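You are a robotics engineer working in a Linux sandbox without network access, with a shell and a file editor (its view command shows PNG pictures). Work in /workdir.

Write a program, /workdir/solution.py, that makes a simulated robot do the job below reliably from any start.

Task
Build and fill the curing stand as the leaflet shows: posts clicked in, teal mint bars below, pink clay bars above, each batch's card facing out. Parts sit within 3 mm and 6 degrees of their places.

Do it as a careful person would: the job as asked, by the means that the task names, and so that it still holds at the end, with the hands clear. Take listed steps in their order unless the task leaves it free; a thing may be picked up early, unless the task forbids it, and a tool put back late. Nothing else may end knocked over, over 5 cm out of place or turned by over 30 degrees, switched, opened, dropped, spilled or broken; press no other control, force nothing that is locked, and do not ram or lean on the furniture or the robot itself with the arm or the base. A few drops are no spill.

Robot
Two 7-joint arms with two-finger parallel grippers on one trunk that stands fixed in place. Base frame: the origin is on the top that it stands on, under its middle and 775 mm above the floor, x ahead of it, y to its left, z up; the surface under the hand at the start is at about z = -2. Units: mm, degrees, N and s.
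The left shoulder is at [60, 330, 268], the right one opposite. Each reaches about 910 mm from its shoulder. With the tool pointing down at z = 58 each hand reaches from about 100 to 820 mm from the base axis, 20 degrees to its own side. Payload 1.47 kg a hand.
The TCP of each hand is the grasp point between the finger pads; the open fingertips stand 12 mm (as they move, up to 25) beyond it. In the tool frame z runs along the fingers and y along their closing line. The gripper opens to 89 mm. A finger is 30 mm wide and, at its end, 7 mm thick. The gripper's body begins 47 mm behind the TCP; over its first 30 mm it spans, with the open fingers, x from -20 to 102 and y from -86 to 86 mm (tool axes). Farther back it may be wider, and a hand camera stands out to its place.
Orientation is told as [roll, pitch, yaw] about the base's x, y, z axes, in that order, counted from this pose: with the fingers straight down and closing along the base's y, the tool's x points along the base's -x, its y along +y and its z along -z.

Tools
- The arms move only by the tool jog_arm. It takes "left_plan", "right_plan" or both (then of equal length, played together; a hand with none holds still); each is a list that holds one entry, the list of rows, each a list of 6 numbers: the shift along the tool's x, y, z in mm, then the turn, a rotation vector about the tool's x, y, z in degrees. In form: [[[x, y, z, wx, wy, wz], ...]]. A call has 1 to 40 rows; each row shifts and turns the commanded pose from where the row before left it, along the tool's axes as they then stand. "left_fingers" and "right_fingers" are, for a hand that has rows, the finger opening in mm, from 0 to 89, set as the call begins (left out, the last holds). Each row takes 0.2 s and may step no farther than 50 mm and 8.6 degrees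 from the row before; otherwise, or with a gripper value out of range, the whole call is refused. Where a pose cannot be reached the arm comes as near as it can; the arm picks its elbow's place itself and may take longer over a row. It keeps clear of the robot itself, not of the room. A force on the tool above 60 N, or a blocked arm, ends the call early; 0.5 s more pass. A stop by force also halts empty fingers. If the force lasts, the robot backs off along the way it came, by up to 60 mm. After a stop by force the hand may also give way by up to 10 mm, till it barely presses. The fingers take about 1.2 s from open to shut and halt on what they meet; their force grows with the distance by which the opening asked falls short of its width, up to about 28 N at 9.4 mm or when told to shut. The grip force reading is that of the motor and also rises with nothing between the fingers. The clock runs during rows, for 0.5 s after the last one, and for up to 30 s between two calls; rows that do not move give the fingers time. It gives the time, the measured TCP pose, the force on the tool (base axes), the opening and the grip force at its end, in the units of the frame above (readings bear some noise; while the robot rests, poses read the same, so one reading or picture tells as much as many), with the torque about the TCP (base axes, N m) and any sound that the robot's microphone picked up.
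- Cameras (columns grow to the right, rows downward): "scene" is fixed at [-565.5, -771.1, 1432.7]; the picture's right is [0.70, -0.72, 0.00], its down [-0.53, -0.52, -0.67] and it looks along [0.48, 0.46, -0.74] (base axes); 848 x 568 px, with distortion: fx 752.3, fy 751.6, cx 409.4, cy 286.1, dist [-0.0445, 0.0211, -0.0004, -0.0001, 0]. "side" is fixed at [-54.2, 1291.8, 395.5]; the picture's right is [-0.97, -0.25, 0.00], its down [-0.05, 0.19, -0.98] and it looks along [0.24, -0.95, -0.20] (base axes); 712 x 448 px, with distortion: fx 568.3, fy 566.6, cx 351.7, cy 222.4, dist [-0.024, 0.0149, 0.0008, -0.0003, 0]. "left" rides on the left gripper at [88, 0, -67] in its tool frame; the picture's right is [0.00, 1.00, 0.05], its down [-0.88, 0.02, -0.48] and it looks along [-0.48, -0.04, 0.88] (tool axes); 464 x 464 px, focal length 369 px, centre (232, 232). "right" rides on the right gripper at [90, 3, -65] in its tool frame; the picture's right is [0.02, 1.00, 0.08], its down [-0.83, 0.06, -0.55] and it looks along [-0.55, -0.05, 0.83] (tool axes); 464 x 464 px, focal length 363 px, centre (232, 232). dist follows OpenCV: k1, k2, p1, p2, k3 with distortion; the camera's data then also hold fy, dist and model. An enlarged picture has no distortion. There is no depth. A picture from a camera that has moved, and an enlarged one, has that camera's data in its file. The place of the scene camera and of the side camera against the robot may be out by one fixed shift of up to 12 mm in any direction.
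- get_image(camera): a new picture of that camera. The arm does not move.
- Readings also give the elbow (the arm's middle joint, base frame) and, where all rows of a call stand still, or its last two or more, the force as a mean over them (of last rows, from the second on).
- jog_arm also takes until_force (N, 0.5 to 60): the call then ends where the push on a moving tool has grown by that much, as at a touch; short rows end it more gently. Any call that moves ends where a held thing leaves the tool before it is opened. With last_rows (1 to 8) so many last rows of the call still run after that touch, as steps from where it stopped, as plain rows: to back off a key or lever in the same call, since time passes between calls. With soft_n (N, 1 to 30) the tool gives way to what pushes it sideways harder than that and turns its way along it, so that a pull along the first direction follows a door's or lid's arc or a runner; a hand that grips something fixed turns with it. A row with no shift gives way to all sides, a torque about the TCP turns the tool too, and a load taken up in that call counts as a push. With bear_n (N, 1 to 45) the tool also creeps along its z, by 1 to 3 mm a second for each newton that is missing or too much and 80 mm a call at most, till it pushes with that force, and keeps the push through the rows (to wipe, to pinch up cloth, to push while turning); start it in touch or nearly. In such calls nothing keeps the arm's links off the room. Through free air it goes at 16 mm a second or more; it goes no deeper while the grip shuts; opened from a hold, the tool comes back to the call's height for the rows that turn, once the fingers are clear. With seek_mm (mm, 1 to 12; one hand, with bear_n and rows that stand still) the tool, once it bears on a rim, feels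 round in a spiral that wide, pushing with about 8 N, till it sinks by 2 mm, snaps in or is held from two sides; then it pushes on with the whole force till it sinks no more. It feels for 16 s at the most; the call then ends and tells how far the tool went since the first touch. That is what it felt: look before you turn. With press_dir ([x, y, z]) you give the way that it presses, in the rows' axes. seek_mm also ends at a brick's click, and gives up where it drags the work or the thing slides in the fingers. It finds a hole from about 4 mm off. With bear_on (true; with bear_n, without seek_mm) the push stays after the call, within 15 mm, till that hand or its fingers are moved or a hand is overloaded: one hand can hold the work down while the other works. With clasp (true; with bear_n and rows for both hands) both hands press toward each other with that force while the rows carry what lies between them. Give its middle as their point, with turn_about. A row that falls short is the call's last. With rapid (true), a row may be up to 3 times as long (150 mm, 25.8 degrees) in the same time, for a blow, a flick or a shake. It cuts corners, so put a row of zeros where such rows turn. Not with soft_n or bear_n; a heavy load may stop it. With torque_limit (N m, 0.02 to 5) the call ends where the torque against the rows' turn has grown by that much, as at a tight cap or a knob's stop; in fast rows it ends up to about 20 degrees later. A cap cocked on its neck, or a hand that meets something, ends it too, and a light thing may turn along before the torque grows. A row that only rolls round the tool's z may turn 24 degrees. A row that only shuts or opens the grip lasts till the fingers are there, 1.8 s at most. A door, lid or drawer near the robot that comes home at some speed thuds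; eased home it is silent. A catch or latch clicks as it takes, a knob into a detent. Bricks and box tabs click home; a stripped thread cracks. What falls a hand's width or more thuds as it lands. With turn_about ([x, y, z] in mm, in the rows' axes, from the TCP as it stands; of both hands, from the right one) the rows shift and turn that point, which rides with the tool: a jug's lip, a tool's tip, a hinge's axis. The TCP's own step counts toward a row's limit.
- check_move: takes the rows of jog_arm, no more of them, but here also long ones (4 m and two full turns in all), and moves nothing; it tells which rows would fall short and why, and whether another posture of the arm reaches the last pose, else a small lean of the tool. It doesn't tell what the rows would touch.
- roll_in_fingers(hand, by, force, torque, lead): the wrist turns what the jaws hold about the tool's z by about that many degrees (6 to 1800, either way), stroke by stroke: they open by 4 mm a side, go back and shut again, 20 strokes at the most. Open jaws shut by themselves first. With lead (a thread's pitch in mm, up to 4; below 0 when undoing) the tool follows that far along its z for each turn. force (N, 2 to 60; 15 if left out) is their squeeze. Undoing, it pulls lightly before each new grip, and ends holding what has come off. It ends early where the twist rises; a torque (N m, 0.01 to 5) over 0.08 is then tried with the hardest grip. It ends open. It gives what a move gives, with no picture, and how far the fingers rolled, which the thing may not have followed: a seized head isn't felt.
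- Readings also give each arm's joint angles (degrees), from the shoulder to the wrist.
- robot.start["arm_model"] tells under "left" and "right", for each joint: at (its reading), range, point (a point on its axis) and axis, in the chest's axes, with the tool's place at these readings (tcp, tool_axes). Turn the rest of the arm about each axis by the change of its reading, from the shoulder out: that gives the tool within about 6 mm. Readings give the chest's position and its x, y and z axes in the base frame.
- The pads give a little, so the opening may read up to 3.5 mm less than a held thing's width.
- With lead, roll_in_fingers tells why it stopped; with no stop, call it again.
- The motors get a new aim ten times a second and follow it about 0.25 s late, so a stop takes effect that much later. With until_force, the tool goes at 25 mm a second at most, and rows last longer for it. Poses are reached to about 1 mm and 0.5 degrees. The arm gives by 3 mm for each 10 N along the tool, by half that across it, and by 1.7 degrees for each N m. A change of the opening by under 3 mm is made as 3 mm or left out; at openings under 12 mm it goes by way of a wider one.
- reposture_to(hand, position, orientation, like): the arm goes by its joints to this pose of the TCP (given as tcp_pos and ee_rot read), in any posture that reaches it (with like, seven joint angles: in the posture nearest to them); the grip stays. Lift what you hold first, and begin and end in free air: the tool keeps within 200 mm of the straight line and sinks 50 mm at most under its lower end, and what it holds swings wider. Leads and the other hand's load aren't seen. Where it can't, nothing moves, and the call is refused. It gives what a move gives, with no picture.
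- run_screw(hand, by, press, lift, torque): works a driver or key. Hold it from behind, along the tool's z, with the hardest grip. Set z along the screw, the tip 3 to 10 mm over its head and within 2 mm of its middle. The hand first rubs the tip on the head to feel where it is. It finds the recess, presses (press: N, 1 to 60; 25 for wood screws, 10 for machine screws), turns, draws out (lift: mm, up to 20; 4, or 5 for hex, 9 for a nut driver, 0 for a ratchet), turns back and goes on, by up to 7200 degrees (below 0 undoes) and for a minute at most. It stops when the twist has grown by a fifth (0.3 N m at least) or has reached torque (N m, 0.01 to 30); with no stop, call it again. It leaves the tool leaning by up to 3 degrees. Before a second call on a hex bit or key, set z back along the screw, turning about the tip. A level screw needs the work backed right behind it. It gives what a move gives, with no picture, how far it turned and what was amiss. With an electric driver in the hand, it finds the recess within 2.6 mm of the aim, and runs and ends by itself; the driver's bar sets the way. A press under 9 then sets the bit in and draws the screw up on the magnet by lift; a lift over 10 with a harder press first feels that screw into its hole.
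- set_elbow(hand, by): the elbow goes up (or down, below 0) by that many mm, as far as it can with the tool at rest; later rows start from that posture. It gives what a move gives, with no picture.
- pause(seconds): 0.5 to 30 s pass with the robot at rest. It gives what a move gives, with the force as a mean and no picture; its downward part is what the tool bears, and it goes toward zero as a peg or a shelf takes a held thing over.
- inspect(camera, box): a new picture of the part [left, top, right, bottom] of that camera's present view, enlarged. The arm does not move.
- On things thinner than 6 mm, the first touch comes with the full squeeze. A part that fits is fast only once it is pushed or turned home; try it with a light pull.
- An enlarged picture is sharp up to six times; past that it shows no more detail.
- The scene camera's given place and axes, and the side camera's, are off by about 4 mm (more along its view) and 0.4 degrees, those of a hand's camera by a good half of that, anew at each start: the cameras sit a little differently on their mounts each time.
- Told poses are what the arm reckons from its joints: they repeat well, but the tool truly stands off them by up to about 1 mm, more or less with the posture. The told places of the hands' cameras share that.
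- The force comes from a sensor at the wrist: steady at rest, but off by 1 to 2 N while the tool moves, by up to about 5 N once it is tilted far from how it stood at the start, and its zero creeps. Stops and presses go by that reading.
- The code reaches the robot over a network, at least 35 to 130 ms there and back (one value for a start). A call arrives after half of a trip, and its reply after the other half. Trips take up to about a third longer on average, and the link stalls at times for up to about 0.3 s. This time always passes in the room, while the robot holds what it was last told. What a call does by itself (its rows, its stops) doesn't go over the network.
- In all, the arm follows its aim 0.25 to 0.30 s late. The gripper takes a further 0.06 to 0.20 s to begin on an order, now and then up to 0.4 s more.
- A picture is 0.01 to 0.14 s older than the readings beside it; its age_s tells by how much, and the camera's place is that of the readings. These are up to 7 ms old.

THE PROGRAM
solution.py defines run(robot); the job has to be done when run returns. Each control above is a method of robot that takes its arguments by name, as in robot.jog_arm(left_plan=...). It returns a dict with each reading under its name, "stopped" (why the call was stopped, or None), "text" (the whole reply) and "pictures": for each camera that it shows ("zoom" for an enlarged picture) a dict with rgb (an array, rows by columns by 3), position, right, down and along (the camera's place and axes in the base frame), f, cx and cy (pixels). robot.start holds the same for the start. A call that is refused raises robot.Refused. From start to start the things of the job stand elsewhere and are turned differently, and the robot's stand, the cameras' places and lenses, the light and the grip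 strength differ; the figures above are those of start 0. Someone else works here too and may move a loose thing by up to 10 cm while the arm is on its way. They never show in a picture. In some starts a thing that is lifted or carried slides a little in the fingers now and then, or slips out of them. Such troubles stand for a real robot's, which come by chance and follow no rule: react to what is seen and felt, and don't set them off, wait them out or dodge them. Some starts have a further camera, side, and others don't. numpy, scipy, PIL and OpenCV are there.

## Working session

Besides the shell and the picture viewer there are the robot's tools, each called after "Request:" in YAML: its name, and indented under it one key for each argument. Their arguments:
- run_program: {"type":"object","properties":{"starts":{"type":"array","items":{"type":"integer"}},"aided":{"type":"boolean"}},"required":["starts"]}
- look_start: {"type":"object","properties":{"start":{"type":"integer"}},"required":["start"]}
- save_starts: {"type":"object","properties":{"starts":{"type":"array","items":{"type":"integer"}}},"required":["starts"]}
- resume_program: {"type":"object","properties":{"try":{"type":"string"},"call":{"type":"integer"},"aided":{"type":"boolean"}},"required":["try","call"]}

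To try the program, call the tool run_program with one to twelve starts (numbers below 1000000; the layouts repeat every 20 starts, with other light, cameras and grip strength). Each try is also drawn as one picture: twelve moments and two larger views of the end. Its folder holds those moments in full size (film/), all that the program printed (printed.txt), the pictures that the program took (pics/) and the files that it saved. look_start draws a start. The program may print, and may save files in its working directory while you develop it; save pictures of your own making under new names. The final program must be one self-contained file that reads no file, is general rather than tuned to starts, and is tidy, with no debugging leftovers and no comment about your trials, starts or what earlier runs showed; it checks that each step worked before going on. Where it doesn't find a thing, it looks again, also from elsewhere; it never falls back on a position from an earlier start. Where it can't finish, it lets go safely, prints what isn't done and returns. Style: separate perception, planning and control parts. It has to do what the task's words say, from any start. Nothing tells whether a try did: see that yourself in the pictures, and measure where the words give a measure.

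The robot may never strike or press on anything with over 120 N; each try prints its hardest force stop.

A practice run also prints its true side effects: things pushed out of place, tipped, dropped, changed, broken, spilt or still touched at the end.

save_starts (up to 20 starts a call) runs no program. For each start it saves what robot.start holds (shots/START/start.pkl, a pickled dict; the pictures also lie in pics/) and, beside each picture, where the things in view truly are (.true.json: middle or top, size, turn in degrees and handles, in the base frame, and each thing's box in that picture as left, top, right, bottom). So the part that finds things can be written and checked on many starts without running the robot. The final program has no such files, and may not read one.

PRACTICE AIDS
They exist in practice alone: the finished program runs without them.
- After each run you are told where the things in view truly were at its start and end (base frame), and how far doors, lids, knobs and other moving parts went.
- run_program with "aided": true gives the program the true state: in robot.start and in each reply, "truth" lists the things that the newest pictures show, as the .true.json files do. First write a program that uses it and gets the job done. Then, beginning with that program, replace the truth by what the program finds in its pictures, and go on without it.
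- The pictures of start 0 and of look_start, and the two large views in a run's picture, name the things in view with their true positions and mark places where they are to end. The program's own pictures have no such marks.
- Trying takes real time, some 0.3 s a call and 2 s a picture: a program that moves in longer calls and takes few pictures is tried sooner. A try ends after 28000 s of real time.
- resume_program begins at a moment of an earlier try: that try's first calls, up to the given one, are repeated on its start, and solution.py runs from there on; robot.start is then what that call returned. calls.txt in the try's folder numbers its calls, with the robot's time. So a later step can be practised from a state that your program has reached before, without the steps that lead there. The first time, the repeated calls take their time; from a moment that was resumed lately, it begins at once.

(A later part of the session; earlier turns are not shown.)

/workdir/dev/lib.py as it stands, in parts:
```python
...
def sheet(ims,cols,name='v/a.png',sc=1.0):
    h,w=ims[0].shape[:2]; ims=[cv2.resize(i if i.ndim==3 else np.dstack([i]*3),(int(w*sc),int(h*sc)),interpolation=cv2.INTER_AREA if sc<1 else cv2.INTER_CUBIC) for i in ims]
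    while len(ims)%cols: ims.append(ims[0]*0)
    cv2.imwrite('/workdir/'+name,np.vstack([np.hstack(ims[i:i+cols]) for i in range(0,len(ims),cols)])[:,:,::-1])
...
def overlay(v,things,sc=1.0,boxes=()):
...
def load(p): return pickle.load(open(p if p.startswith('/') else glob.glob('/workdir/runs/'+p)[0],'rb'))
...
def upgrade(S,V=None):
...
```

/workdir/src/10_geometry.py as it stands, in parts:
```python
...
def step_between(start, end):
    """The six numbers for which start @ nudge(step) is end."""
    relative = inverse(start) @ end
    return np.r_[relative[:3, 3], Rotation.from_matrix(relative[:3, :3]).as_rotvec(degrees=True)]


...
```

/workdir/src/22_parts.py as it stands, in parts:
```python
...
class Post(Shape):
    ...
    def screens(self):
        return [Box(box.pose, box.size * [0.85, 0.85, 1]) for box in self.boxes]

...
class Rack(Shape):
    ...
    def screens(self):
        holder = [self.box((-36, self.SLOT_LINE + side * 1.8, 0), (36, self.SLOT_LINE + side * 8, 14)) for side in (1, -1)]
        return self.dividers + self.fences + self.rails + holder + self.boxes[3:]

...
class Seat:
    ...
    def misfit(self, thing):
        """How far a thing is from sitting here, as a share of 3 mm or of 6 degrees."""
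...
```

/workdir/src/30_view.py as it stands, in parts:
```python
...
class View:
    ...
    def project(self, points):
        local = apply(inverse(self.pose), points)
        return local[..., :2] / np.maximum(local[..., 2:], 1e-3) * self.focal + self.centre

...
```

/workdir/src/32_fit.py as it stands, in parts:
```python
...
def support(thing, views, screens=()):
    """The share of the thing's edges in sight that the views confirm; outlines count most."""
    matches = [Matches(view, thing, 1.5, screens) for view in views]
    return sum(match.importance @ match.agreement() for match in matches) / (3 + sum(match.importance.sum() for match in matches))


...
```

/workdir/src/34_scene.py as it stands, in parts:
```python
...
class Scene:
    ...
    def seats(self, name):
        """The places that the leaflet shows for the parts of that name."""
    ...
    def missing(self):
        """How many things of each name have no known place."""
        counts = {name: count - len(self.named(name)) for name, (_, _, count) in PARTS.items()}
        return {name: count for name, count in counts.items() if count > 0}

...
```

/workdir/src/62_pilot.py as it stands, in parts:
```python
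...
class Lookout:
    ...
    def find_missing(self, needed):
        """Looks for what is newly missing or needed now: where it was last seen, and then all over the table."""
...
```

```bash
cd /workdir && cat src/22_parts.py
```

```text
@dataclass
class Edges:
    """Points on edges. On an outline, outward leads away from the part; elsewhere it is zero."""
    points: np.ndarray
    tangents: np.ndarray
    outward: np.ndarray

    @classmethod
    def join(cls, pieces):
        columns = zip(np.empty((3, 0, 3)), *(vars(piece).values() for piece in pieces))
        return cls(*map(np.concatenate, columns))

    @classmethod
    def line(cls, start, end, outward=(0, 0, 0), spacing=4.0):
        count = max(2, round(np.linalg.norm(end - start) / spacing))
        points = start + (end - start) * (np.arange(count)[:, None] + 0.8) / (count + 0.6)
        return cls(points, np.tile(unit(end - start), (count, 1)), np.tile(outward, (count, 1)))

    @classmethod
    def circle(cls, centre, radius, count=20):
        angles = np.arange(count) * 2 * np.pi / count
        spokes = np.c_[np.cos(angles), np.sin(angles), np.zeros(count)]
        return cls(centre + radius * spokes, np.cross(EZ, spokes), 0 * spokes)

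    @classmethod
    def top_of(cls, box, spacing=4.0):
        corners = box.corners()[[1, 3, 7, 5]]
        return cls.join([cls.line(corners[i - 1], corners[i], spacing=spacing) for i in range(4)])

    @classmethod
    def of_box(cls, box, eye, rounding=0.0, spacing=4.0, creases=True):
        """The edges that an eye sees of a cuboid with rounded edges."""
        eye, half, pieces = apply(inverse(box.pose), eye), box.size / 2 - rounding, []
        for along, first, second in ((EX, EY, EZ), (EY, EZ, EX), (EZ, EX, EY)):
            for a, b in itertools.product((first, -first), (second, -second)):
                middle = (a + b) * half
                faces_seen = sum((eye - middle) @ face > rounding for face in (a, b))
                outward = unit(np.cross(along, eye - middle)) * (faces_seen == 1)
                outward *= np.sign(outward @ (a + b))
                if faces_seen == 1 or (faces_seen == 2 and creases):
                    middle = middle + rounding * (outward if faces_seen == 1 else unit(a + b))
                    ends = apply(box.pose, [middle - along * half, middle + along * half])
                    pieces.append(cls.line(*ends, box.pose[:3, :3] @ outward, spacing))
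        return cls.join(pieces)


def lattice(xs, ys, zs):
    return np.array(list(itertools.product(xs, ys, zs)), float)


@dataclass
class Pinch:
    """A way to hold a part: where the fingertips meet it and along which line they close.

    The part is so wide there, and it reaches so far below that point.
    """
    point: np.ndarray
    axis: np.ndarray
    width: float
    cost: float
    below: float = np.inf


class Shape:
    """A part as it is drawn, stretched by the scale that is measured on the stand."""
    SOLIDS = []
    PERCH, HEADROOM = 0.0, 90.0
    RESTING = np.array([8.0, 8.0, 0.7, 0.1, 0.1, 10.0])
    SYMMETRIES = LOOKALIKES = [np.eye(4)]
    FREE_STANCES = []

    def __init__(self, scale):
        self.scale = scale
        self.boxes = [self.box(*corners) for corners in self.SOLIDS]

    def box(self, low, high):
        return Box.spanning(np.eye(4), low * self.scale, high * self.scale)

    def circle(self, centre, radius, count=20):
        return Edges.circle(centre * self.scale, radius * self.scale[0], count)

    @property
    def cores(self):
        """The cuboids that no other part reaches into."""
        return self.boxes

    @cached_property
    def probes(self):
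        """Points just inside and just outside of the part."""
        inside = np.concatenate([box.grown(-3.0).surface(22) for box in self.boxes])
        outside = np.concatenate([box.grown(4.0).surface(30) for box in self.boxes])
        return inside, outside[np.min([box.distance(outside) for box in self.boxes], 0) > 3.9]

    def lifted(self, pose):
        """The pose that a part at this one has once the fingers have shut on it."""
        return pose

    def underside(self, pose):
        return min(apply(pose, box.corners())[:, 2].min() for box in self.boxes)


class Bar(Shape):
    """A soap bar on its long edge, with x across its thickness."""
    HEIGHT = 55.0
    SOLIDS = [((-12.5, -35, -HEIGHT / 2), (12.5, 35, HEIGHT / 2))]
    SYMMETRIES = [np.eye(4), turn(x=180), turn(y=180), turn(z=180)]
    STANCES = [(stance, range(0, 180, 9)) for stance in (np.eye(4), turn(y=90), turn(x=90))]
    FREE_STANCES = [(stance, range(0, 180, 30)) for stance in (np.eye(4), turn(x=90), turn(y=90))]

    def edges(self, eye):
        return Edges.of_box(self.boxes[0], eye, rounding=2.0)

    def pinches(self, up):
        size = self.boxes[0].size
        for axis, width in zip(np.eye(3), size):
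            aside = unit(np.cross(up, axis))
            farthest, half_height = max(abs(aside) @ size / 2 - 15, 9), abs(up) @ size / 2
            for along, rise in itertools.product((0, farthest, -farthest), (0, half_height - 15)):
                yield Pinch(along * aside + rise * up, axis, width, abs(along) / 12 + rise / 12, half_height + rise)


class Post(Shape):
    """A round post, from its shoulder down, with the pin above."""
    RADIUS, LENGTH, PIN_RADIUS, PIN_LENGTH = 8.0, 100.0, 4.8, 19.0
    SOLIDS = [((-7.2, -7.2, -LENGTH), (7.2, 7.2, 0)), ((-4.3, -4.3, 0), (4.3, 4.3, PIN_LENGTH))]
    SYMMETRIES = [turn(z=angle) for angle in range(0, 360, 30)]
    CUP = np.array([(-20, -20, 0), (20, 20, 16)])
    PERCH, HEADROOM = 4.0, 160.0
    STANCES = [(np.eye(4), [0])] + [(turn(y=lean), range(0, 360, step)) for lean, step in ((9, 30), (18, 12), (26, 12), (90, 6))]
    FREE_STANCES = [(np.eye(4), [0]), (turn(y=90), range(0, 360, 90))]

    def edges(self, eye):
        across = unit(np.cross(eye, EZ))
        pieces = [self.circle((0, 0, 0), self.RADIUS), self.circle((0, 0, self.PIN_LENGTH), 2.8, 10),
                  self.circle((0, 0, 1.2 - self.LENGTH), self.RADIUS)]
        for side in (across, -across):
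            for radius, low, high in ((self.RADIUS, -self.LENGTH, 0), (self.PIN_RADIUS, 0, 15.7)):
                ends = (radius * side + np.outer([low, high], EZ)) * self.scale
                pieces.append(Edges.line(*ends, side))
        return Edges.join(pieces)

    def pinches(self, up):
        first, across, radius = unit(np.cross(EZ, up + 1e-6 * EX)), up * [1, 1, 0], self.RADIUS * self.scale[0]
        lean = max(np.linalg.norm(across), 0.1)
        for angle, down in itertools.product(range(0, 180, 15), (27, 45, 63)):
            yield Pinch(-down * EZ - (radius - 2.5) * across, apply(turn(z=angle), first), 2 * radius,
                        down / 18 - 1.5, radius / lean - radius + 2.5)

    @cached_property
    def screens(self):
        return [Box(box.pose, box.size * [0.85, 0.85, 1]) for box in self.boxes]

    @cached_property
    def probes(self):
        heights = np.arange(-80, 0, 15)
        around = np.r_[lattice((-13, 13), [0], heights), lattice([0], (-13, 13), heights), lattice((-9, 9), (-9, 9), [14, 27])]
        return lattice([0], [0], np.arange(-82, 15, 8)) * self.scale, around * self.scale


class Card(Shape):
    """A card above the middle of its lower edge, printed on the side toward -y."""
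    WIDTH, HEIGHT = 60.0, 42.0
    SOLIDS = [((-WIDTH / 2, -1.05, 0), (WIDTH / 2, 1.05, HEIGHT))]
    RESTING = np.array([1.0, 0.5, 0.7, 4.0, 0.3, 0.4])
    STANCES = [(np.eye(4), range(0, 180, 3))]
    LOOKALIKES = [turn_about(pivot, x=lean) for pivot in [HEIGHT * EZ] for lean in (0, 20, -20)]
    FLIPS = [(0, 0, 0), (0, 0, 180)]
    COLOURED, PALEST = lattice(range(-24, 25, 3), [-1], range(18, 36, 3)), 0.15

    def edges(self, eye):
        edges = Edges.of_box(self.boxes[0], eye, spacing=3.0)
        return Edges(edges.points, edges.tangents, 0 * edges.outward)

    def pinches(self, up):
        for bite, cost in ((13, 0.0), (9, 1.5)):
            yield Pinch((self.HEIGHT * self.scale[2] - bite) * EZ, EY, self.boxes[0].size[1], cost)

    @cached_property
    def probes(self):
        along = np.arange(-26, 27, 4)
        beside = np.r_[lattice(along[::2], (-8, 8), [self.HEIGHT]), lattice((-42, -37, 37, 42), [0], [self.HEIGHT])]
        return lattice(along, [0], [self.HEIGHT]) * self.scale, beside * self.scale


class WaitingCard(Card):
    """A card in the block that it waits in."""
    SOLIDS = Card.SOLIDS + [((-36, -8, -4), (36, 8, 10))]
    RESTING = np.array([8.0, 8.0, 0.7, 3.0, 0.1, 10.0])
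    LOOKALIKES = Shape.LOOKALIKES

    def edges(self, eye):
        return Edges.join([super().edges(eye), Edges.top_of(self.boxes[1])])

    @cached_property
    def block_walls(self):
        return [self.box((-36, side * 1.8, -4), (36, side * 8, 10)) for side in (1, -1)]


class LyingCard(Card):
    """A card that has fallen over. Its lower half has less white print on the colour."""
    RESTING, LOOKALIKES = Shape.RESTING, Shape.LOOKALIKES
    STANCES = [(turn(x=lean), range(0, span, 6)) for lean, span in ((90, 180), (68, 360))]
    FLIPS = Card.FLIPS + [(180, 0, 0), (0, 180, 0)]
    COLOURED, PALEST = lattice(range(-24, 25, 2), [-1], range(6, 20, 2)), 0.1
    RISE, BITE = 32.0, 13.0

    def edges(self, eye):
        return Edges.of_box(self.boxes[0], eye, spacing=3.0, creases=False)

    def lifted(self, pose):
        """One finger raises the upper edge and takes it along a little."""
        side = np.sign(pose[2, 1])
        flat = level_pose(origin(pose) + 17.3 * EZ, heading(pose[:3, 0])) @ turn(x=90 * side) @ shift(z=-20.5)
        return flat @ turn_about((self.HEIGHT * self.scale[2] - self.BITE) * EZ, x=-self.RISE * side)

    def pinches(self, up):
        """At an upper corner, which has to overhang the table."""
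        width, thickness, height = self.boxes[0].size
        for side, covered in itertools.product((1, -1), range(12, 25)):
            yield Pinch(np.array([side * ((width + PAD_WIDTH) / 2 - covered), 0, height - self.BITE]), EY, thickness,
                        (24 - covered) / 3)

    @cached_property
    def probes(self):
        rim = np.r_[lattice((-35, 35), [0], (5, 21, 37)), lattice((-24, -8, 8, 24), [0], (-5, 47))]
        return lattice(np.linspace(-26, 26, 5), [0], np.linspace(4, 38, 4)) * self.scale, rim * self.scale


class Rack(Shape):
    """Two rails with six pockets, and a card holder at the front, toward -y."""
    POCKET_FLOOR, POCKET_DEPTH = 12.0, 9.0
    SLOT_FLOOR, SLOT_MOUTH, SLOT_LINE, SLOT_LENGTH = 4.0, 14.0, -50.0, 61.6
    POCKETS = np.arange(-110.0, 111.0, 44.0)
    CORNERS = lattice((-150, 150), (30, -30), [0])
    SOLIDS = [((-138, 18, 0), (138, 42, 21)), ((-138, -42, 0), (138, -18, 21)), ((-36, -58, 0), (36, -42, 14))]

    @cached_property
    def dividers(self):
        return [self.box((max(x - 6.7, -136.1), side * 18, 12), (min(x + 6.7, 136.1), side * 35.8, 21.15))
                for x in np.arange(-132, 133, 44) for side in (1, -1)]

    @cached_property
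    def fences(self):
        return [self.box((-138, side * 37.2, 12), (138, side * 40.5, 20.2)) for side in (1, -1)]

    @cached_property
    def rails(self):
        return [self.box((-138, side * 18, 0), (138, side * 42, 12)) for side in (1, -1)]

    @cached_property
    def slot(self):
        return self.box((-self.SLOT_LENGTH / 2, self.SLOT_LINE - 1.8, self.SLOT_FLOOR),
                        (self.SLOT_LENGTH / 2, self.SLOT_LINE + 1.8, self.SLOT_MOUTH))

    @cached_property
    def screens(self):
        holder = [self.box((-36, self.SLOT_LINE + side * 1.8, 0), (36, self.SLOT_LINE + side * 8, 14)) for side in (1, -1)]
        return self.dividers + self.fences + self.rails + holder + self.boxes[3:]

    @cached_property
    def marks(self):
        return Edges.join([Edges.top_of(box, 6.0) for box in self.dividers] + [Edges.top_of(self.boxes[2])]
                          + [Edges.top_of(self.slot, 2.5)])


class Shelf(Rack):
    """The upper shelf, above the middle of its underside."""
    SOLIDS = Rack.SOLIDS + [((side * 138, -42, 0), (side * 163, 42, 12)) for side in (1, -1)]
    HEADROOM = 30.0
    LOOKALIKES = [np.eye(4), turn(z=180)]
    STANCES = [(np.eye(4), range(0, 180, 3))]
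    FREE_STANCES = [(np.eye(4), range(0, 360, 30))]

    def edges(self, eye):
        holes = [self.circle(corner + 12 * EZ, 5.5, 16) for corner in self.CORNERS]
        frame = [Edges.of_box(box, eye, spacing=9.0) for box in self.rails + self.boxes[3:]]
        return Edges.join([self.marks] + holes + frame)

    def pinches(self, up):
        for middle, width, cost in ((30, 24, 0.0), (-38, 40, 1.5)):
            yield Pinch(np.array([0, middle * self.scale[1], 4.0]), EY, width * self.scale[1], cost)

    @property
    def cores(self):
        return self.rails

    @cached_property
    def probes(self):
        inside = np.r_[lattice(np.linspace(-132, 132, 9), (-35, -25, 25, 35), [10]), lattice((-150, 150), (-12, 12), [10])]
        outside = np.r_[lattice((-125, -90, -55, 55, 90, 125), (-52, -7, 7, 52), [10]), lattice((-172, 172), (-25, 0, 25), [10])]
        return inside * self.scale, outside * self.scale


class Base(Rack):
    """The lower rack, above the middle of the board that is screwed to the table."""
    THICKNESS, SOCKET_DEPTH = 14.0, 14.0
    SOLIDS = Rack.SOLIDS + [((-175, -68, -THICKNESS), (175, 68, 0))]

    def edges(self, eye):
        rings = [self.circle(corner + self.SOCKET_DEPTH * EZ, radius, 24) for corner in self.CORNERS for radius in (11.8, 9.7)]
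        screws = [self.circle(spot, 3.6, 12) for spot in lattice((-163, 163), (-57, 57), [0.7])]
        board = Edges.of_box(self.boxes[3], eye, rounding=2.5, spacing=7.0, creases=False)
        return Edges.join([self.marks, board] + rings + screws)

    @cached_property
    def probes(self):
        outside = np.r_[lattice(np.arange(-160, 161, 40), (-75, 75), [-7]), lattice((-182, 182), np.arange(-60, 61, 20), [-7])]
        return lattice(np.linspace(-169, 169, 6), (-63, 0, 63), [-2]) * self.scale, outside * self.scale


class Brink:
    """An edge of the table top, with x leading off it."""
    boxes = []

    def edges(self, eye):
        return Edges.line(-300 * EY, 300 * EY, EX, 8.0)


class Fingertips:
    """The edges of the fingers that their own camera sees, in the tool frame."""
    LINES = [((-11, 0, -1.5), (11, 0, -1.5), 1.5), ((-14.3, 0, -4), (-14.3, 0, -28), 2.0),
             ((14.4, 2.8, -0.6), (14.4, 5.3, -0.6), 0.3), ((9, 12.6, -9), (9, 12.6, -28), 4.0)]
    boxes = []

    def __init__(self, opening):
        self.corner = np.array([0, opening / 2, fingertip_depth(opening)])

    def edges(self, eye):
        return Edges.join([Edges.line((self.corner + start) * side, (self.corner + end) * side, spacing=spacing)
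                           for start, end, spacing in self.LINES for side in ((1, 1, 1), (1, -1, 1))])


@dataclass(eq=False)
class Thing:
    """A part at its place. Its colour is one of those that Colours knows."""
    name: str
    shape: Shape
    colour: str
    pose: np.ndarray = None
    times_taken: int = 0

    @property
    def boxes(self):
        return [box.moved(self.pose) for box in self.shape.boxes]

    @property
    def cores(self):
        return [box.moved(self.pose) for box in self.shape.cores]

    @property
    def screens(self):
        """The cuboids that hide what lies behind the thing."""
        return [box.moved(self.pose) for box in getattr(self.shape, "screens", self.shape.boxes)]

    @property
    def position(self):
        return origin(self.pose)

    @property
    def lifted(self):
        return self.shape.lifted(self.pose)

    @property
    def middle(self):
        return origin(self.boxes[0].pose)

    def at(self, pose):
        return Thing(self.name, self.shape, self.colour, pose)


@dataclass(eq=False)
class Seat:
    """A place for a part of that name, on a rack or on the table. The part goes so deep into it."""
    name: str
    pose: np.ndarray
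    rack: Thing = None
    depth: float = 0.0

    def misfit(self, thing):
        """How far a thing is from sitting here, as a share of 3 mm or of 6 degrees."""
        tilt = min(np.linalg.norm(step_between(self.pose @ turned, thing.pose)[3:]) for turned in thing.shape.SYMMETRIES)
        if isinstance(thing.shape, Post):
            tilt = angle_between(thing.pose[:3, 2], EZ)
        return max(np.linalg.norm(thing.position - origin(self.pose)) / 3, tilt / 6)
```

```bash
cd /workdir && cat > dev/t_case.py <<'E'
exec(open('/workdir/dev/lib.py').read())
ims=[]
for c in sys.argv[1:]:
    S,V,around=load(c+'.pkl'); S=upgrade(S); n=len(S.things); m=S.missing()
    t=time.process_time()
    for tb in (False,True): S.find_missing(V,around,tb)
    new=S.things[n:]
    print(c,m,'->',S.missing(),'%.1fs'%(time.process_time()-t))
    for x in new: print('   ',x.name,step_between(S.base.pose,x.pose),'sup %.2f'%support(x,V,S.screens(x)),'misfit %.1f'%min([s.misfit(x) for s in S.seats(x.name)]+[99]))
    for v in (V+V)[:4]:
        im=overlay(v,new,2.0); c0=(v.project(around if around is not None else S.base.position)*2).astype(int); h=190
        c0=np.clip(c0,h,928-h); ims.append(im[c0[1]-h:c0[1]+h,c0[0]-h:c0[0]+h])
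sheet(ims,4)
E
python3 dev/t_case.py 041_start218/s019 041_start214/s060 041_start201/s030 041_start201/s005; for r in 218 214 201; do python3 dev/sum.py 041_start$r | cut -c1-130 | head -32; done
```

```text
041_start218/s019 {'mint bar': 1} -> {} 5.2s
    mint bar [59.32  4.34 34.29  7.26 88.54 -6.87] sup 0.83 misfit 14.8
041_start214/s060 {'post': 1} -> {'post': 1} 4.4s
041_start201/s030 {'mint bar': 1} -> {'mint bar': 1} 8.8s
041_start201/s005 {'mint bar': 1} -> {} 4.6s
    mint bar [-36.37 -15.61  35.99 -28.41  96.8  -12.33] sup 0.92 misfit 14.1
== 041_start218
TAKE mint bar left [369. 312. 26.] w70 slant 0 cost 0.5 call 131
X DROP mint bar [ 0. -0. 6.7] 144
 TROUBLE 148 the mint bar slipped out of the fingers
 searched 4 [487.6 1.9 37.7] False missing {'mint bar': 1}
TAKE mint bar left [261. 345. 26.] w25 slant 10 cost 6.0 call 164
X DROP mint bar [ 6.5 6.1 40. ] 175
 !! jog_arm 176 None ['heard: thud']
 TROUBLE 179 the mint bar slipped out of the fingers
 searched 4 [499.7 -81.2 37.7] False missing {'mint bar': 1}
TAKE mint bar left [147. 265. 26.] w25 slant 30 cost 13.3 call 214
 seat False [-19.2 -0.5 -29.8 0.1 0.5 -0.1] F [-0.8 0.9 1.2]
TAKE mint bar left [335. 245. 26.] w70 slant 0 cost 2.4 call 239
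 seat False [ -2. 0.7 -34.1 0.2 0.7 0.1] F [-0.8 1. 1.2]
 seat False [ -1.5 -0.1 -33.7 -0. 0.1 0.1] F [-0.4 0.6 1.5]
 seat False [ -1. 0.9 -33.7 0.1 0. -0. ] F [0. 0.7 0.8]
 seat False [ -1.4 0.6 -33.8 0.2 0. 0. ] F [-0.6 1. 1.1]
TAKE mint bar left [336. 245. 25.] w70 slant 0 cost 2.4 call 277
TAKE mint bar left [336. 245. 26.] w70 slant 0 cost 2.9 call 312
TAKE mint bar left [336. 245. 26.] w70 slant 0 cost 2.8 call 348
 seat False [ -1.4 1. -33.9 0.2 -0. 0.2] F [0. 1.2 1. ]
TAKE mint bar left [336. 245. 26.] w70 slant 0 cost 3.2 call 386
 seat False [ 0.2 -0.5 -34. -0. -0.6 0. ] F [-0.6 1.2 0.9]
 seat False [ 0.7 -0.2 -34. -0.2 0. -0. ] F [-1.5 1.9 1.5]
TAKE mint bar left [336. 245. 26.] w70 slant 0 cost 3.0 call 422
 seat False [ 0.4 -0.3 -34.3 -0.1 -0. -0.1] F [-0.8 1.4 1. ]
TAKE mint bar left [335. 245. 26.] w70 slant 0 cost 3.2 call 459
Not done: 2 x mint bar, 1 x mint card, 4 x post, 1 x upper shelf, 6 x clay bar, 1 x clay card.
TILTS [('upper shelf', 0), ('mint soap bar', 0), ('mint card', 0), ('clay soap bar', 0), ('clay card', 0), ('shelf post', 0)]
END t 784.5 real 999 cpu 66 ['308564']
== 041_start214
TAKE mint bar left [ 98. 455. 25.] w25 slant 30 cost 7.3 call 167
X DROP mint bar [ 7.8 -2.9 40. ] 181
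 TROUBLE 185 the mint bar slipped out of the fingers
 searched 4 [401.1 30.4 37.9] False missing {'mint bar': 1}
TAKE mint bar right [ 34. 151. 24.] w69 slant 10 cost 4.4 call 218
X DROP mint bar [ 1.1 1.1 40. ] 235
 TROUBLE 239 the mint bar slipped out of the fingers
 searched 4 [407.2 73.6 37.9] False missing {'mint bar': 1}
TAKE mint bar right [408. -52. 19.] w54 slant 13 cost 6.0 call 257
 fit41 leave mint bar 1 0.89 [ 0.9 -0.6 0.1 0.8 0. 0.1] err [ 0.5 -1.7 1.2] tilt 90
TAKE post left [466. 433. 101.] w16 slant 0 cost 0.0 call 358
X DROP post [ 0. -0. -13.5] 372
 TROUBLE 376 the post slipped out of the fingers
 searched 4 [440.9 288.3 37.9] False missing {'post': 1}
 searched 4 [440.9 288.3 37.9] True missing {'post': 1}
 searched 10 None False missing {'post': 1}
 searched 10 None True missing {'post': 1}
TAKE post left [464. 364. 100.] w16 slant 0 cost 0.0 call 425
 seat False [ 0.1 0.4 -31.8 -0.1 0.3 0.1] F [-0.6 0.7 0.4]
 seat False [ -2.9 -0.4 -37.6 0.1 1.3 -0.2] F [-0.4 0.3 0.3]
 seat False [ -1.2 -0.9 -33. -0.2 -1.2 -0. ] F [-0.3 0.1 0.5]
TAKE post left [340. 419. 97.] w16 slant 0 cost 0.0 call 462
 seat False [ 0.6 1.2 -32.7 -0.3 0.5 0. ] F [-0.4 0.2 0.1]
 TROUBLE 502 the post did not click in
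 searched 4 [441.1 288.9 37.9] False missing {'post': 1}
 searched 4 [441.1 288.9 37.9] True missing {'post': 1}
TAKE post left [454. -84. 101.] w16 slant 0 cost 0.7 call 518
 seat False [ -2.4 3. -11.9 0.8 0.3 -1.1] F [ 0.4 -3. 10. ]
 fit101 put post 1 0.48 [-0.6 -1.7 -1.2 2.6 -0.2 0. ]
 seat False [-1.6 -1.1 -9.2 -0.5 -0.4 -1.1] F [-3.1 2.5 9.3]
 fit102 put post 1 0.64 [ 0.2 -2. 4.2 9.5 -1.3 -0. ]
== 041_start201
TAKE mint bar left [330. 153. 20.] w26 slant 0 cost 0.6 call 95
X DROP mint bar [-25.2 -35.6 40. ] 110
 TROUBLE 114 the mint bar slipped out of the fingers
 searched 4 [424.2 103.9 30.7] False missing {'mint bar': 1}
TAKE mint bar right [ 213. -382. 20.] w26 slant 20 cost 10.5 call 220
X DROP mint bar [ 6. -2.9 40. ] 234
 TROUBLE 238 the mint bar slipped out of the fingers
 searched 4 [444.9 46.6 30.7] False missing {'mint bar': 1}
 searched 4 [444.9 46.6 30.7] True missing {'mint bar': 1}
 searched 10 None False missing {'mint bar': 1}
 searched 10 None True missing {'mint bar': 1}
TAKE mint bar left [431. 64. 43.] w72 slant 35 cost 13.0 call 289
 TROUBLE 301 the fingers did not get hold of the mint bar
 searched 4 [430.9 63.4 30.7] True missing {'mint bar': 1}
 searched 10 None False missing {'mint bar': 1}
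 searched 10 None True missing {'mint bar': 1}
TAKE mint bar left [431. 64. 43.] w72 slant 33 cost 11.0 call 350
 OFF take 361 [ 8.5 12. 5. -1.9 -0.6 -0.2] [ 29.6 21. -12.9 104.5 33.2 75. 99.9] [-0.4 -0.2 -0.3]
 TROUBLE 361 the fingers did not get hold of the mint bar
 TROUBLE 410 a mint bar is nowhere to be seen
Not done: 2 x mint bar, 1 x mint card, 4 x post, 1 x upper shelf, 6 x clay bar, 1 x clay card.
TILTS [('upper shelf', 0), ('mint soap bar', 0), ('mint card', 0), ('clay soap bar', 0), ('clay card', 0), ('shelf post', 0)]
END t 744.2 real 898 cpu 171 ['364972']
```

View /workdir/v/a.png

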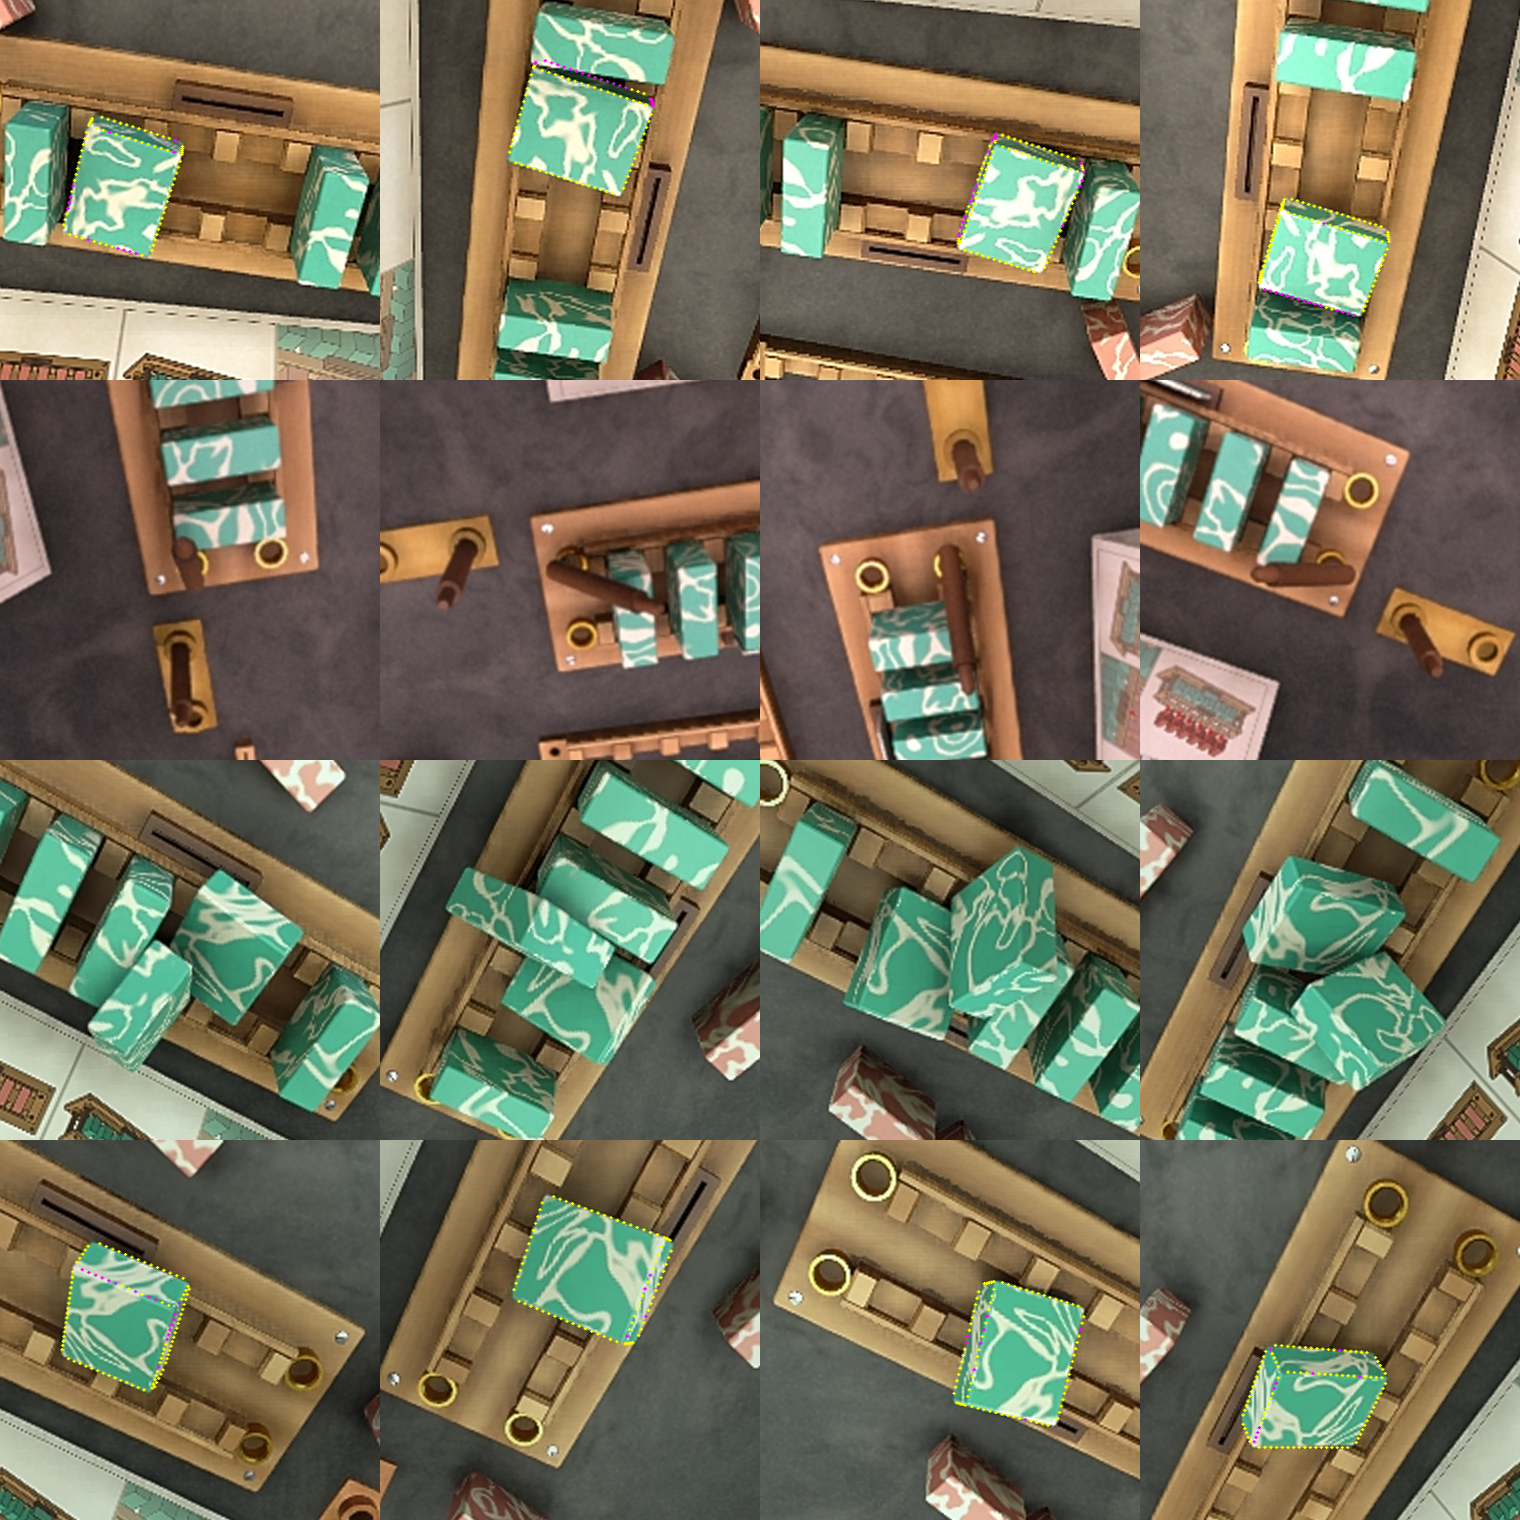

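```bash
cd /workdir && cat src/52_transfer.py; sed -n 1,75p src/54_stroke.py
```

```text
# ======================================================================================
# Planning: how to take a part and how to set it down
# ======================================================================================

HOVER, LOOK = 95.0, 55.0
COLUMN_CLEARANCE = 95.0
AWKWARD, DETOUR_TOLL = 15.0, 4.0
PITCHES = (0, 10, -10, 20, -20, 30, -30, 42, -42, 55, -55, 66, -66)


def backed_off(tool, distance):
    """The pose from which the fingers come down to a grip without moving along their closing line."""
    return shift(*distance * unit(EZ - tool[2, 1] * tool[:3, 1])) @ tool


@dataclass
class Handling:
    """How far the open fingers stand off a kind of part, and how near they may come to other things."""
    taking: float
    leaving: float
    least_gap: float


HANDLING = {Bar: Handling(7.0, 3.5, 1.5), Post: Handling(7.0, 4.0, 1.5), Shelf: Handling(6.0, 3.0, -3.0),
            Card: Handling(6.0, 2.0, -3.0), WaitingCard: Handling(6.0, 2.0, -3.0), LyingCard: Handling(33.5, 2.0, -3.0)}


def handling(thing):
    return HANDLING[type(thing.shape)]


def slant(tool):
    return angle_between(tool[:3, 2], -EZ)


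def slant_cost(tool):
    return slant(tool) / 15 + max(0, slant(tool) - 50) / 4


@dataclass(eq=False)
class Reach:
    """A pose of the tool, and the posture in which the arm hovers over it."""
    tool: np.ndarray
    posture: np.ndarray
    cost: float


@dataclass(eq=False)
class Placing:
    seat: Seat
    goal: np.ndarray
    reach: Reach


@dataclass(eq=False)
class Picking:
    hand: str
    thing: Thing
    width: float
    reach: Reach
    seats: list
    cost: float


def first(results):
    return next(filter(None, results), None)


def cheapest(options, evaluate):
    """The best result for options that come with a least cost; evaluate gives a cost and a result, or None.

    The costlier the best result so far, the more further options are tried.
    """
    best, result, further = np.inf, None, 0
    for least, option in sorted(options, key=lambda entry: entry[0]):
        if least >= best or further > 6 + 4 * best:
            break
        outcome = evaluate(least, *option)
        further += result is not None
        if outcome and outcome[0] < best:
            best, result = outcome
    return result


class Planner:
    """Chooses hand, grip and seat. It counts on the other arm being parked."""

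    def __init__(self, scene, chains, shunned):
        self.scene, self.chains, self.shunned = scene, chains, shunned
        self.parked = {hand: self.parking(chain) for hand, chain in chains.items()}

    def parking(self, chain):
        """A posture with the hand high up beside the robot, and the elbow out of the other arm's way."""
        space, side = Space(chain, self.scene.obstacles(), np.zeros((0, 4))), np.sign(chain.shoulder[1])
        options = []
        for out, swing, yaw in itertools.product((400, 310, 220), side * np.array([105, 80, 130, 155]), (180, 90, -90)):
            pose = level_pose(chain.shoulder * [1, 1, 0], swing) @ tool_pose([out, 0, 380], yaw)
            posture, strain = space.posture([pose])
            options.append((strain - out / 100 - space.obstacles.gaps(pose, gripper_shape(FULL_OPENING))[0], posture))
        return min(options, key=lambda option: option[0])[1]

    def space(self, hand, obstacles):
        other = HANDS[1 - HANDS.index(hand)]
        return Space(self.chains[hand], obstacles, self.chains[other].body(self.parked[other]), (), self.shunned[hand])

    def stretch(self, hand, tool):
        """The cost of reaching far; infinite beyond the arm's length."""
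        distance = np.linalg.norm(apply(tool, -150 * EZ) - self.chains[hand].shoulder)
        return max(0.0, distance - 450) / 200 if distance < 770 else np.inf

    @staticmethod
    def tightness(tools, opening, obstacles, least_gap):
        """For each tool pose, the cost of how near the hand comes to things on its way there."""
        paths = np.array([[backed_off(tool, distance) for distance in (0, 20, 45, 70, HOVER)] for tool in tools])
        fingers, hand = (obstacles.gaps(paths, shape).reshape(len(tools), -1).min(1)
                         for shape in (finger_boxes(opening), hand_boxes(opening)))
        cost = np.maximum(0, 9 - fingers) / 4 + np.maximum(0, 22 - hand) / 8
        return np.where((fingers > least_gap) & (hand > 6), cost, np.inf)

    def grips(self, thing, obstacles):
        """Cost, tool pose and width of each grip for which the hand has room."""
        pose, lying = thing.lifted, isinstance(thing.shape, LyingCard)
        for pinch in thing.shape.pinches(pose[2, :3]):
            axis, point = pose[:3, :3] @ pinch.axis, apply(pose, pinch.point)
            if lying or abs(axis[2]) < 0.72:
                down, tools = unit(axis[2] * axis - EZ), []
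                for closing, pitch in itertools.product((axis, -axis), [0] if lying else PITCHES):
                    tips = shift(*point)
                    tips[:3, :3] = np.c_[np.cross(closing, down), closing, down]
                    lift = max(0, PAD_WIDTH / 2 * np.sin(np.radians(abs(pitch))) + 2.5 - pinch.below)
                    tools.append(tips @ nudge([0, 0, -lift, 0, pitch, 0]) @ shift(z=-fingertip_depth(pinch.width)))
                opening = min(pinch.width + 2 * handling(thing).taking, FULL_OPENING)
                for tool, cost in zip(tools, self.tightness(tools, opening, obstacles, 2.2 if lying else 1.0)):
                    if np.isfinite(cost):
                        yield cost + pinch.cost + slant_cost(tool), tool, pinch.width

    def placing(self, hand, thing, held, width, seats):
        """The best way to bring a thing, which has the pose held in the tool frame, to one of the seats."""
        obstacles, ways = self.scene.obstacles(thing), []
        for (index, seat), turned in itertools.product(enumerate(seats), thing.shape.SYMMETRIES):
            tool = seat.pose @ turned @ inverse(held)
            cost = index / 30 + slant_cost(tool) + self.stretch(hand, tool)
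            if np.isfinite(cost) and slant(tool) < (35 if seat.rack and isinstance(thing.shape, Bar) else 75):
                ways.append((cost, seat, seat.pose @ turned, tool))
        if not ways:
            return None
        rules, space = handling(thing), self.space(hand, obstacles)
        tightness = np.maximum(*(self.tightness([way[3] for way in ways], opening, obstacles, rules.least_gap)
                                 for opening in (width, width + 2 * rules.leaving)))

        def evaluate(least, seat, goal, tool):
            posture, strain = space.posture([backed_off(tool, HOVER), tool])
            return least + strain, Placing(seat, goal, Reach(tool, posture, least + strain))

        return cheapest([(way[0] + cost, way[1:]) for way, cost in zip(ways, tightness)], evaluate)

    def picking(self, things, seats, busy_hand, whim=0.0):
        """The best way to take one of the things to one of the seats. A whim varies the choice after a failure."""
        options = []
        for thing in things:
            obstacles = self.scene.obstacles(thing)
            for (cost, tool, width), hand in itertools.product(self.grips(thing, obstacles), HANDS):
                cost += self.stretch(hand, tool) + 0.6 * (hand != busy_hand) + whim * CHANCE.random()
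                options.append((cost, (hand, thing, obstacles, tool, width)))

        def evaluate(least, hand, thing, obstacles, tool, width):
            posture, strain = self.space(hand, obstacles).posture([backed_off(tool, HOVER), tool])
            placing = posture is not None and self.placing(hand, thing, inverse(tool) @ thing.lifted, width, seats)
            if placing:
                cost = least + strain + placing.reach.cost
                return cost, Picking(hand, thing, width, Reach(tool, posture, strain), seats, cost)
            return None

        return cheapest(options, evaluate)

    def next_move(self, things, seats, busy_hand, whim):
        """A picking or a stroke that helps to bring one of the things to a seat, or None.

        A thing that cannot well be taken there is moved to a free spot for a new grip, or else drawn out into the open.
        For either, a neighbour may have to go first.
        """
        def aside(thing):
            return first(self.picking([thing], free, busy_hand, whim) for free in self.free_seats(thing))

        def by_gripping():
            direct = self.picking(things, seats, busy_hand, whim)
            if not direct:
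                return first(map(aside, things))
            thing = direct.thing
            detour = direct.cost > AWKWARD and self.picking([thing], next(self.free_seats(thing), []), busy_hand, whim)
            return detour if detour and detour.cost + DETOUR_TOLL * (1 + thing.times_taken ** 2) < direct.cost else direct

        def by_drawing():
            return first(StrokePlanner(self, thing, seats).best(busy_hand, whim) for thing in things
                         if all(seat.misfit(thing) > 4 for seat in seats))

        def making_room(other, way):
            with self.scene.without(other):
                helps = way()
            return helps and aside(other)

        distances = {other: min(np.linalg.norm((other.position - thing.position)[:2]) for thing in things)
                     for other in self.scene.things if other not in self.scene.seated + things and other.shape.FREE_STANCES}
        neighbours = [other for other in sorted(distances, key=distances.get) if distances[other] < 200]
        return first(way() or first(making_room(other, way) for other in neighbours) for way in (by_gripping, by_drawing))

    def sidestep(self, thing):
        """The shift with which a thing is lifted away from an arm's column, if it lies near one and has room, or None."""
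        ways = [(corner - chain.shoulder) * [1, 1, 0] for box in thing.boxes for corner in box.corners()
                for chain in self.chains.values()]
        away = min(ways, key=np.linalg.norm)
        lacking = COLUMN_CLEARANCE - np.linalg.norm(away)
        step = shift(*lacking * unit(away) + 12 * EZ)
        return step if lacking > 0 and self.scene.obstacles(thing).gaps(step, thing.boxes)[0] > 6 else None

    def room_at(self, spots, without=None):
        """For spots on the table, the distance to the nearest thing or foot of the robot."""
        feet = np.array([chain.shoulder[:2] for chain in self.chains.values()] + [MAST_BALLS[0, :2]])
        others = Obstacles([box for box in self.scene.obstacles(without).boxes if box is not self.scene.table])
        return np.c_[others.distances(spots + 10 * EZ), np.linalg.norm(spots[:, None, :2] - feet, axis=2) - [110, 110, 90]].min(1)

    def free_spots(self, thing):
        """Some spots on the table where a thing can rest free, if possible in easy reach."""
        scene, shoulders = self.scene, np.array([chain.shoulder for chain in self.chains.values()])
        spots = apply(scene.ground, lattice(range(-600, 601, 25), range(-500, 201, 25), [0]))
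        spots = spots[scene.area(200).distance(spots + 100 * EZ) < -60]
        room, reaches = self.room_at(spots), np.linalg.norm((spots[:, None] - shoulders)[..., :2], axis=2)
        costs = (np.maximum(abs(reaches - 460) - 180, 0).sum(1) / 100 + np.maximum(120 - room, 0) / 25
                 + np.linalg.norm(spots - thing.position, axis=1) / 1000)
        chosen = []
        for index in np.argsort(costs):
            if room[index] > 70 and len(chosen) < 8 and all(np.linalg.norm(spots[index] - spot) > 70 for spot in chosen):
                chosen.append(spots[index])
        return chosen

    def free_seats(self, thing):
        """Places for a thing on free spots; one list for each stance."""
        scene, chosen = self.scene, self.free_spots(thing)
        for stance, yaws in thing.shape.FREE_STANCES:
            middle = thing.at(stance).middle
            resting = shift(-middle[0], -middle[1], scene.floor - thing.shape.underside(stance)) @ stance
            poses = [level_pose([*spot[:2], 0], yaw) @ resting for spot in chosen for yaw in yaws]
            yield [Seat(thing.name, pose) for pose in poses if self.room_at(apply(pose, thing.shape.probes[1])).min() > 10]

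    def pressing(self, thing, point, yaws, busy_hand):
        """The hand and the reach for pressing on a point of a thing with shut fingertips, at the first yaw that suits."""
        obstacles = self.scene.obstacles(thing)
        tools = [tool_pose(point + fingertip_depth(0) * EZ, yaw) for yaw in yaws]
        costs = self.tightness(tools, 0, obstacles, 0.0) + np.arange(len(tools)) / 6

        def evaluate(least, hand, tool):
            posture, strain = self.space(hand, obstacles).posture([backed_off(tool, LOOK), tool])
            return least + strain, (hand, Reach(tool, posture, strain))

        return cheapest([(cost + 3 * (hand != busy_hand), (hand, tool)) for cost, tool in zip(costs, tools) for hand in HANDS],
                        evaluate)


# ======================================================================================
# Planning: drawing a part to where it can be gripped
# ======================================================================================

@dataclass(eq=False)
class Stroke:
    """The fingertips take a thing along from its start to its goal, while the tool goes from its reach to the end."""
    hand: str
    thing: Thing
    opening: float
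    reach: Reach
    end: np.ndarray
    start: np.ndarray
    goal: np.ndarray


class StrokePlanner:
    """Finds a straight stroke toward a free spot or, for a card, toward a place where it overhangs the table's edge."""
    CELL, OPENING, PLAY = 15.0, 28.0, 2.5

    def __init__(self, planner, thing, seats):
        self.planner, self.scene, self.thing = planner, planner.scene, thing
        self.obstacles = self.scene.obstacles(thing)
        self.goals, self.angle = self.overhangs(seats) if isinstance(thing.shape, Card) else (planner.free_spots(thing), 0.0)

    def overhangs(self, seats):
        """The spots along the table's sides from which the card can be taken to a seat, and the turn that it needs."""
        scene, thing, options = self.scene, self.thing, []
        ys = [*range(-400, 201, 50), apply(inverse(scene.ground), thing.middle)[1]]
        for yaw in (0, 180):
            flat = turn(z=yaw) @ turn(x=90 * np.sign(thing.pose[2, 1]))
            cards = [Thing(thing.name, LyingCard(scene.scale), "card", scene.ground @ shift(*spot) @ flat)
                     for spot in lattice(scene.extent[:, 0] + [7, -7], ys, [1])]
            with scene.without(thing):
                spots = [card.middle for card in cards
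                         if self.planner.room_at(card.middle[None])[0] > 40 and self.planner.picking([card], seats, None)]
            angle = wrap(heading(cards[0].pose[:3, 0]) - heading(thing.pose[:3, 0]))
            nearest = min((np.linalg.norm(spot - thing.middle) for spot in spots), default=np.inf)
            options.append((nearest + abs(angle), spots, angle))
        return min(options, key=lambda option: option[0])[1:]

    def way_lengths(self, points):
        """How far it is from each point to a goal, with narrow ways counting more."""
        low, high = self.scene.extent
        xs, ys = (np.arange(start, end + self.CELL, self.CELL) for start, end in zip(low, high))
        spots = apply(self.scene.ground, lattice(xs, ys, [0]))
        tolls = self.CELL * np.interp(self.planner.room_at(spots, self.thing), [15, 30, 50], [12, 2, 1]).reshape(len(xs), -1)
        lengths = np.min([np.linalg.norm(spots - spot, axis=1) for spot in self.goals], 0).reshape(tolls.shape)
        lengths[lengths > 2 * self.CELL] = 1e6
        for _ in xs:
            lengths = np.minimum(lengths, ndimage.minimum_filter(lengths, 3) + tolls)
        cells = (apply(inverse(self.scene.ground), points)[:, :2] - low) / self.CELL
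        return ndimage.map_coordinates(lengths, cells.T, order=1, mode="nearest")

    def moves(self):
        """Level ways for the thing, each with a turn and the angle that is then still to be turned."""
        thing, angle = self.thing, self.angle
        if isinstance(thing.shape, Post):
            ways = apply(turn(z=heading(thing.pose[:3, 2])), lattice(np.arange(-240, 241, 40), (-12, 0, 12), [0]))
        else:
            ways = [apply(turn(z=angle), length * EX) for angle in range(0, 360, 15) for length in (0, 25, 50, 100, 170, 260)]
        inner = self.scene.area(600, rim=-45)
        ways = [way for way in np.unique(ways, axis=0) if inner.distance(thing.middle + way + 20 * EZ) < 0]
        if isinstance(thing.shape, LyingCard):
            ways += [(spot - thing.middle) * [1, 1, 0] for spot in self.goals if 2 < np.linalg.norm(spot - thing.middle) < 200]
        for way in ways:
            for turned in {np.clip(angle, -most, most) for most in (0, 45, 100)}:
                at_brink = inner.distance(thing.middle + way + 20 * EZ) > 0
                if (way.any() or abs(turned) > 3) and (not at_brink or (turned == angle and abs(angle) < 45)):
                    yield way, turned, abs(angle - turned)

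    def drawn(self, pose, way, angle):
        """The poses along a stroke for what starts at this one."""
        return [shift(*share * way) @ turn_about(self.thing.middle, z=share * angle) @ pose for share in np.linspace(0, 1, 11)]
```

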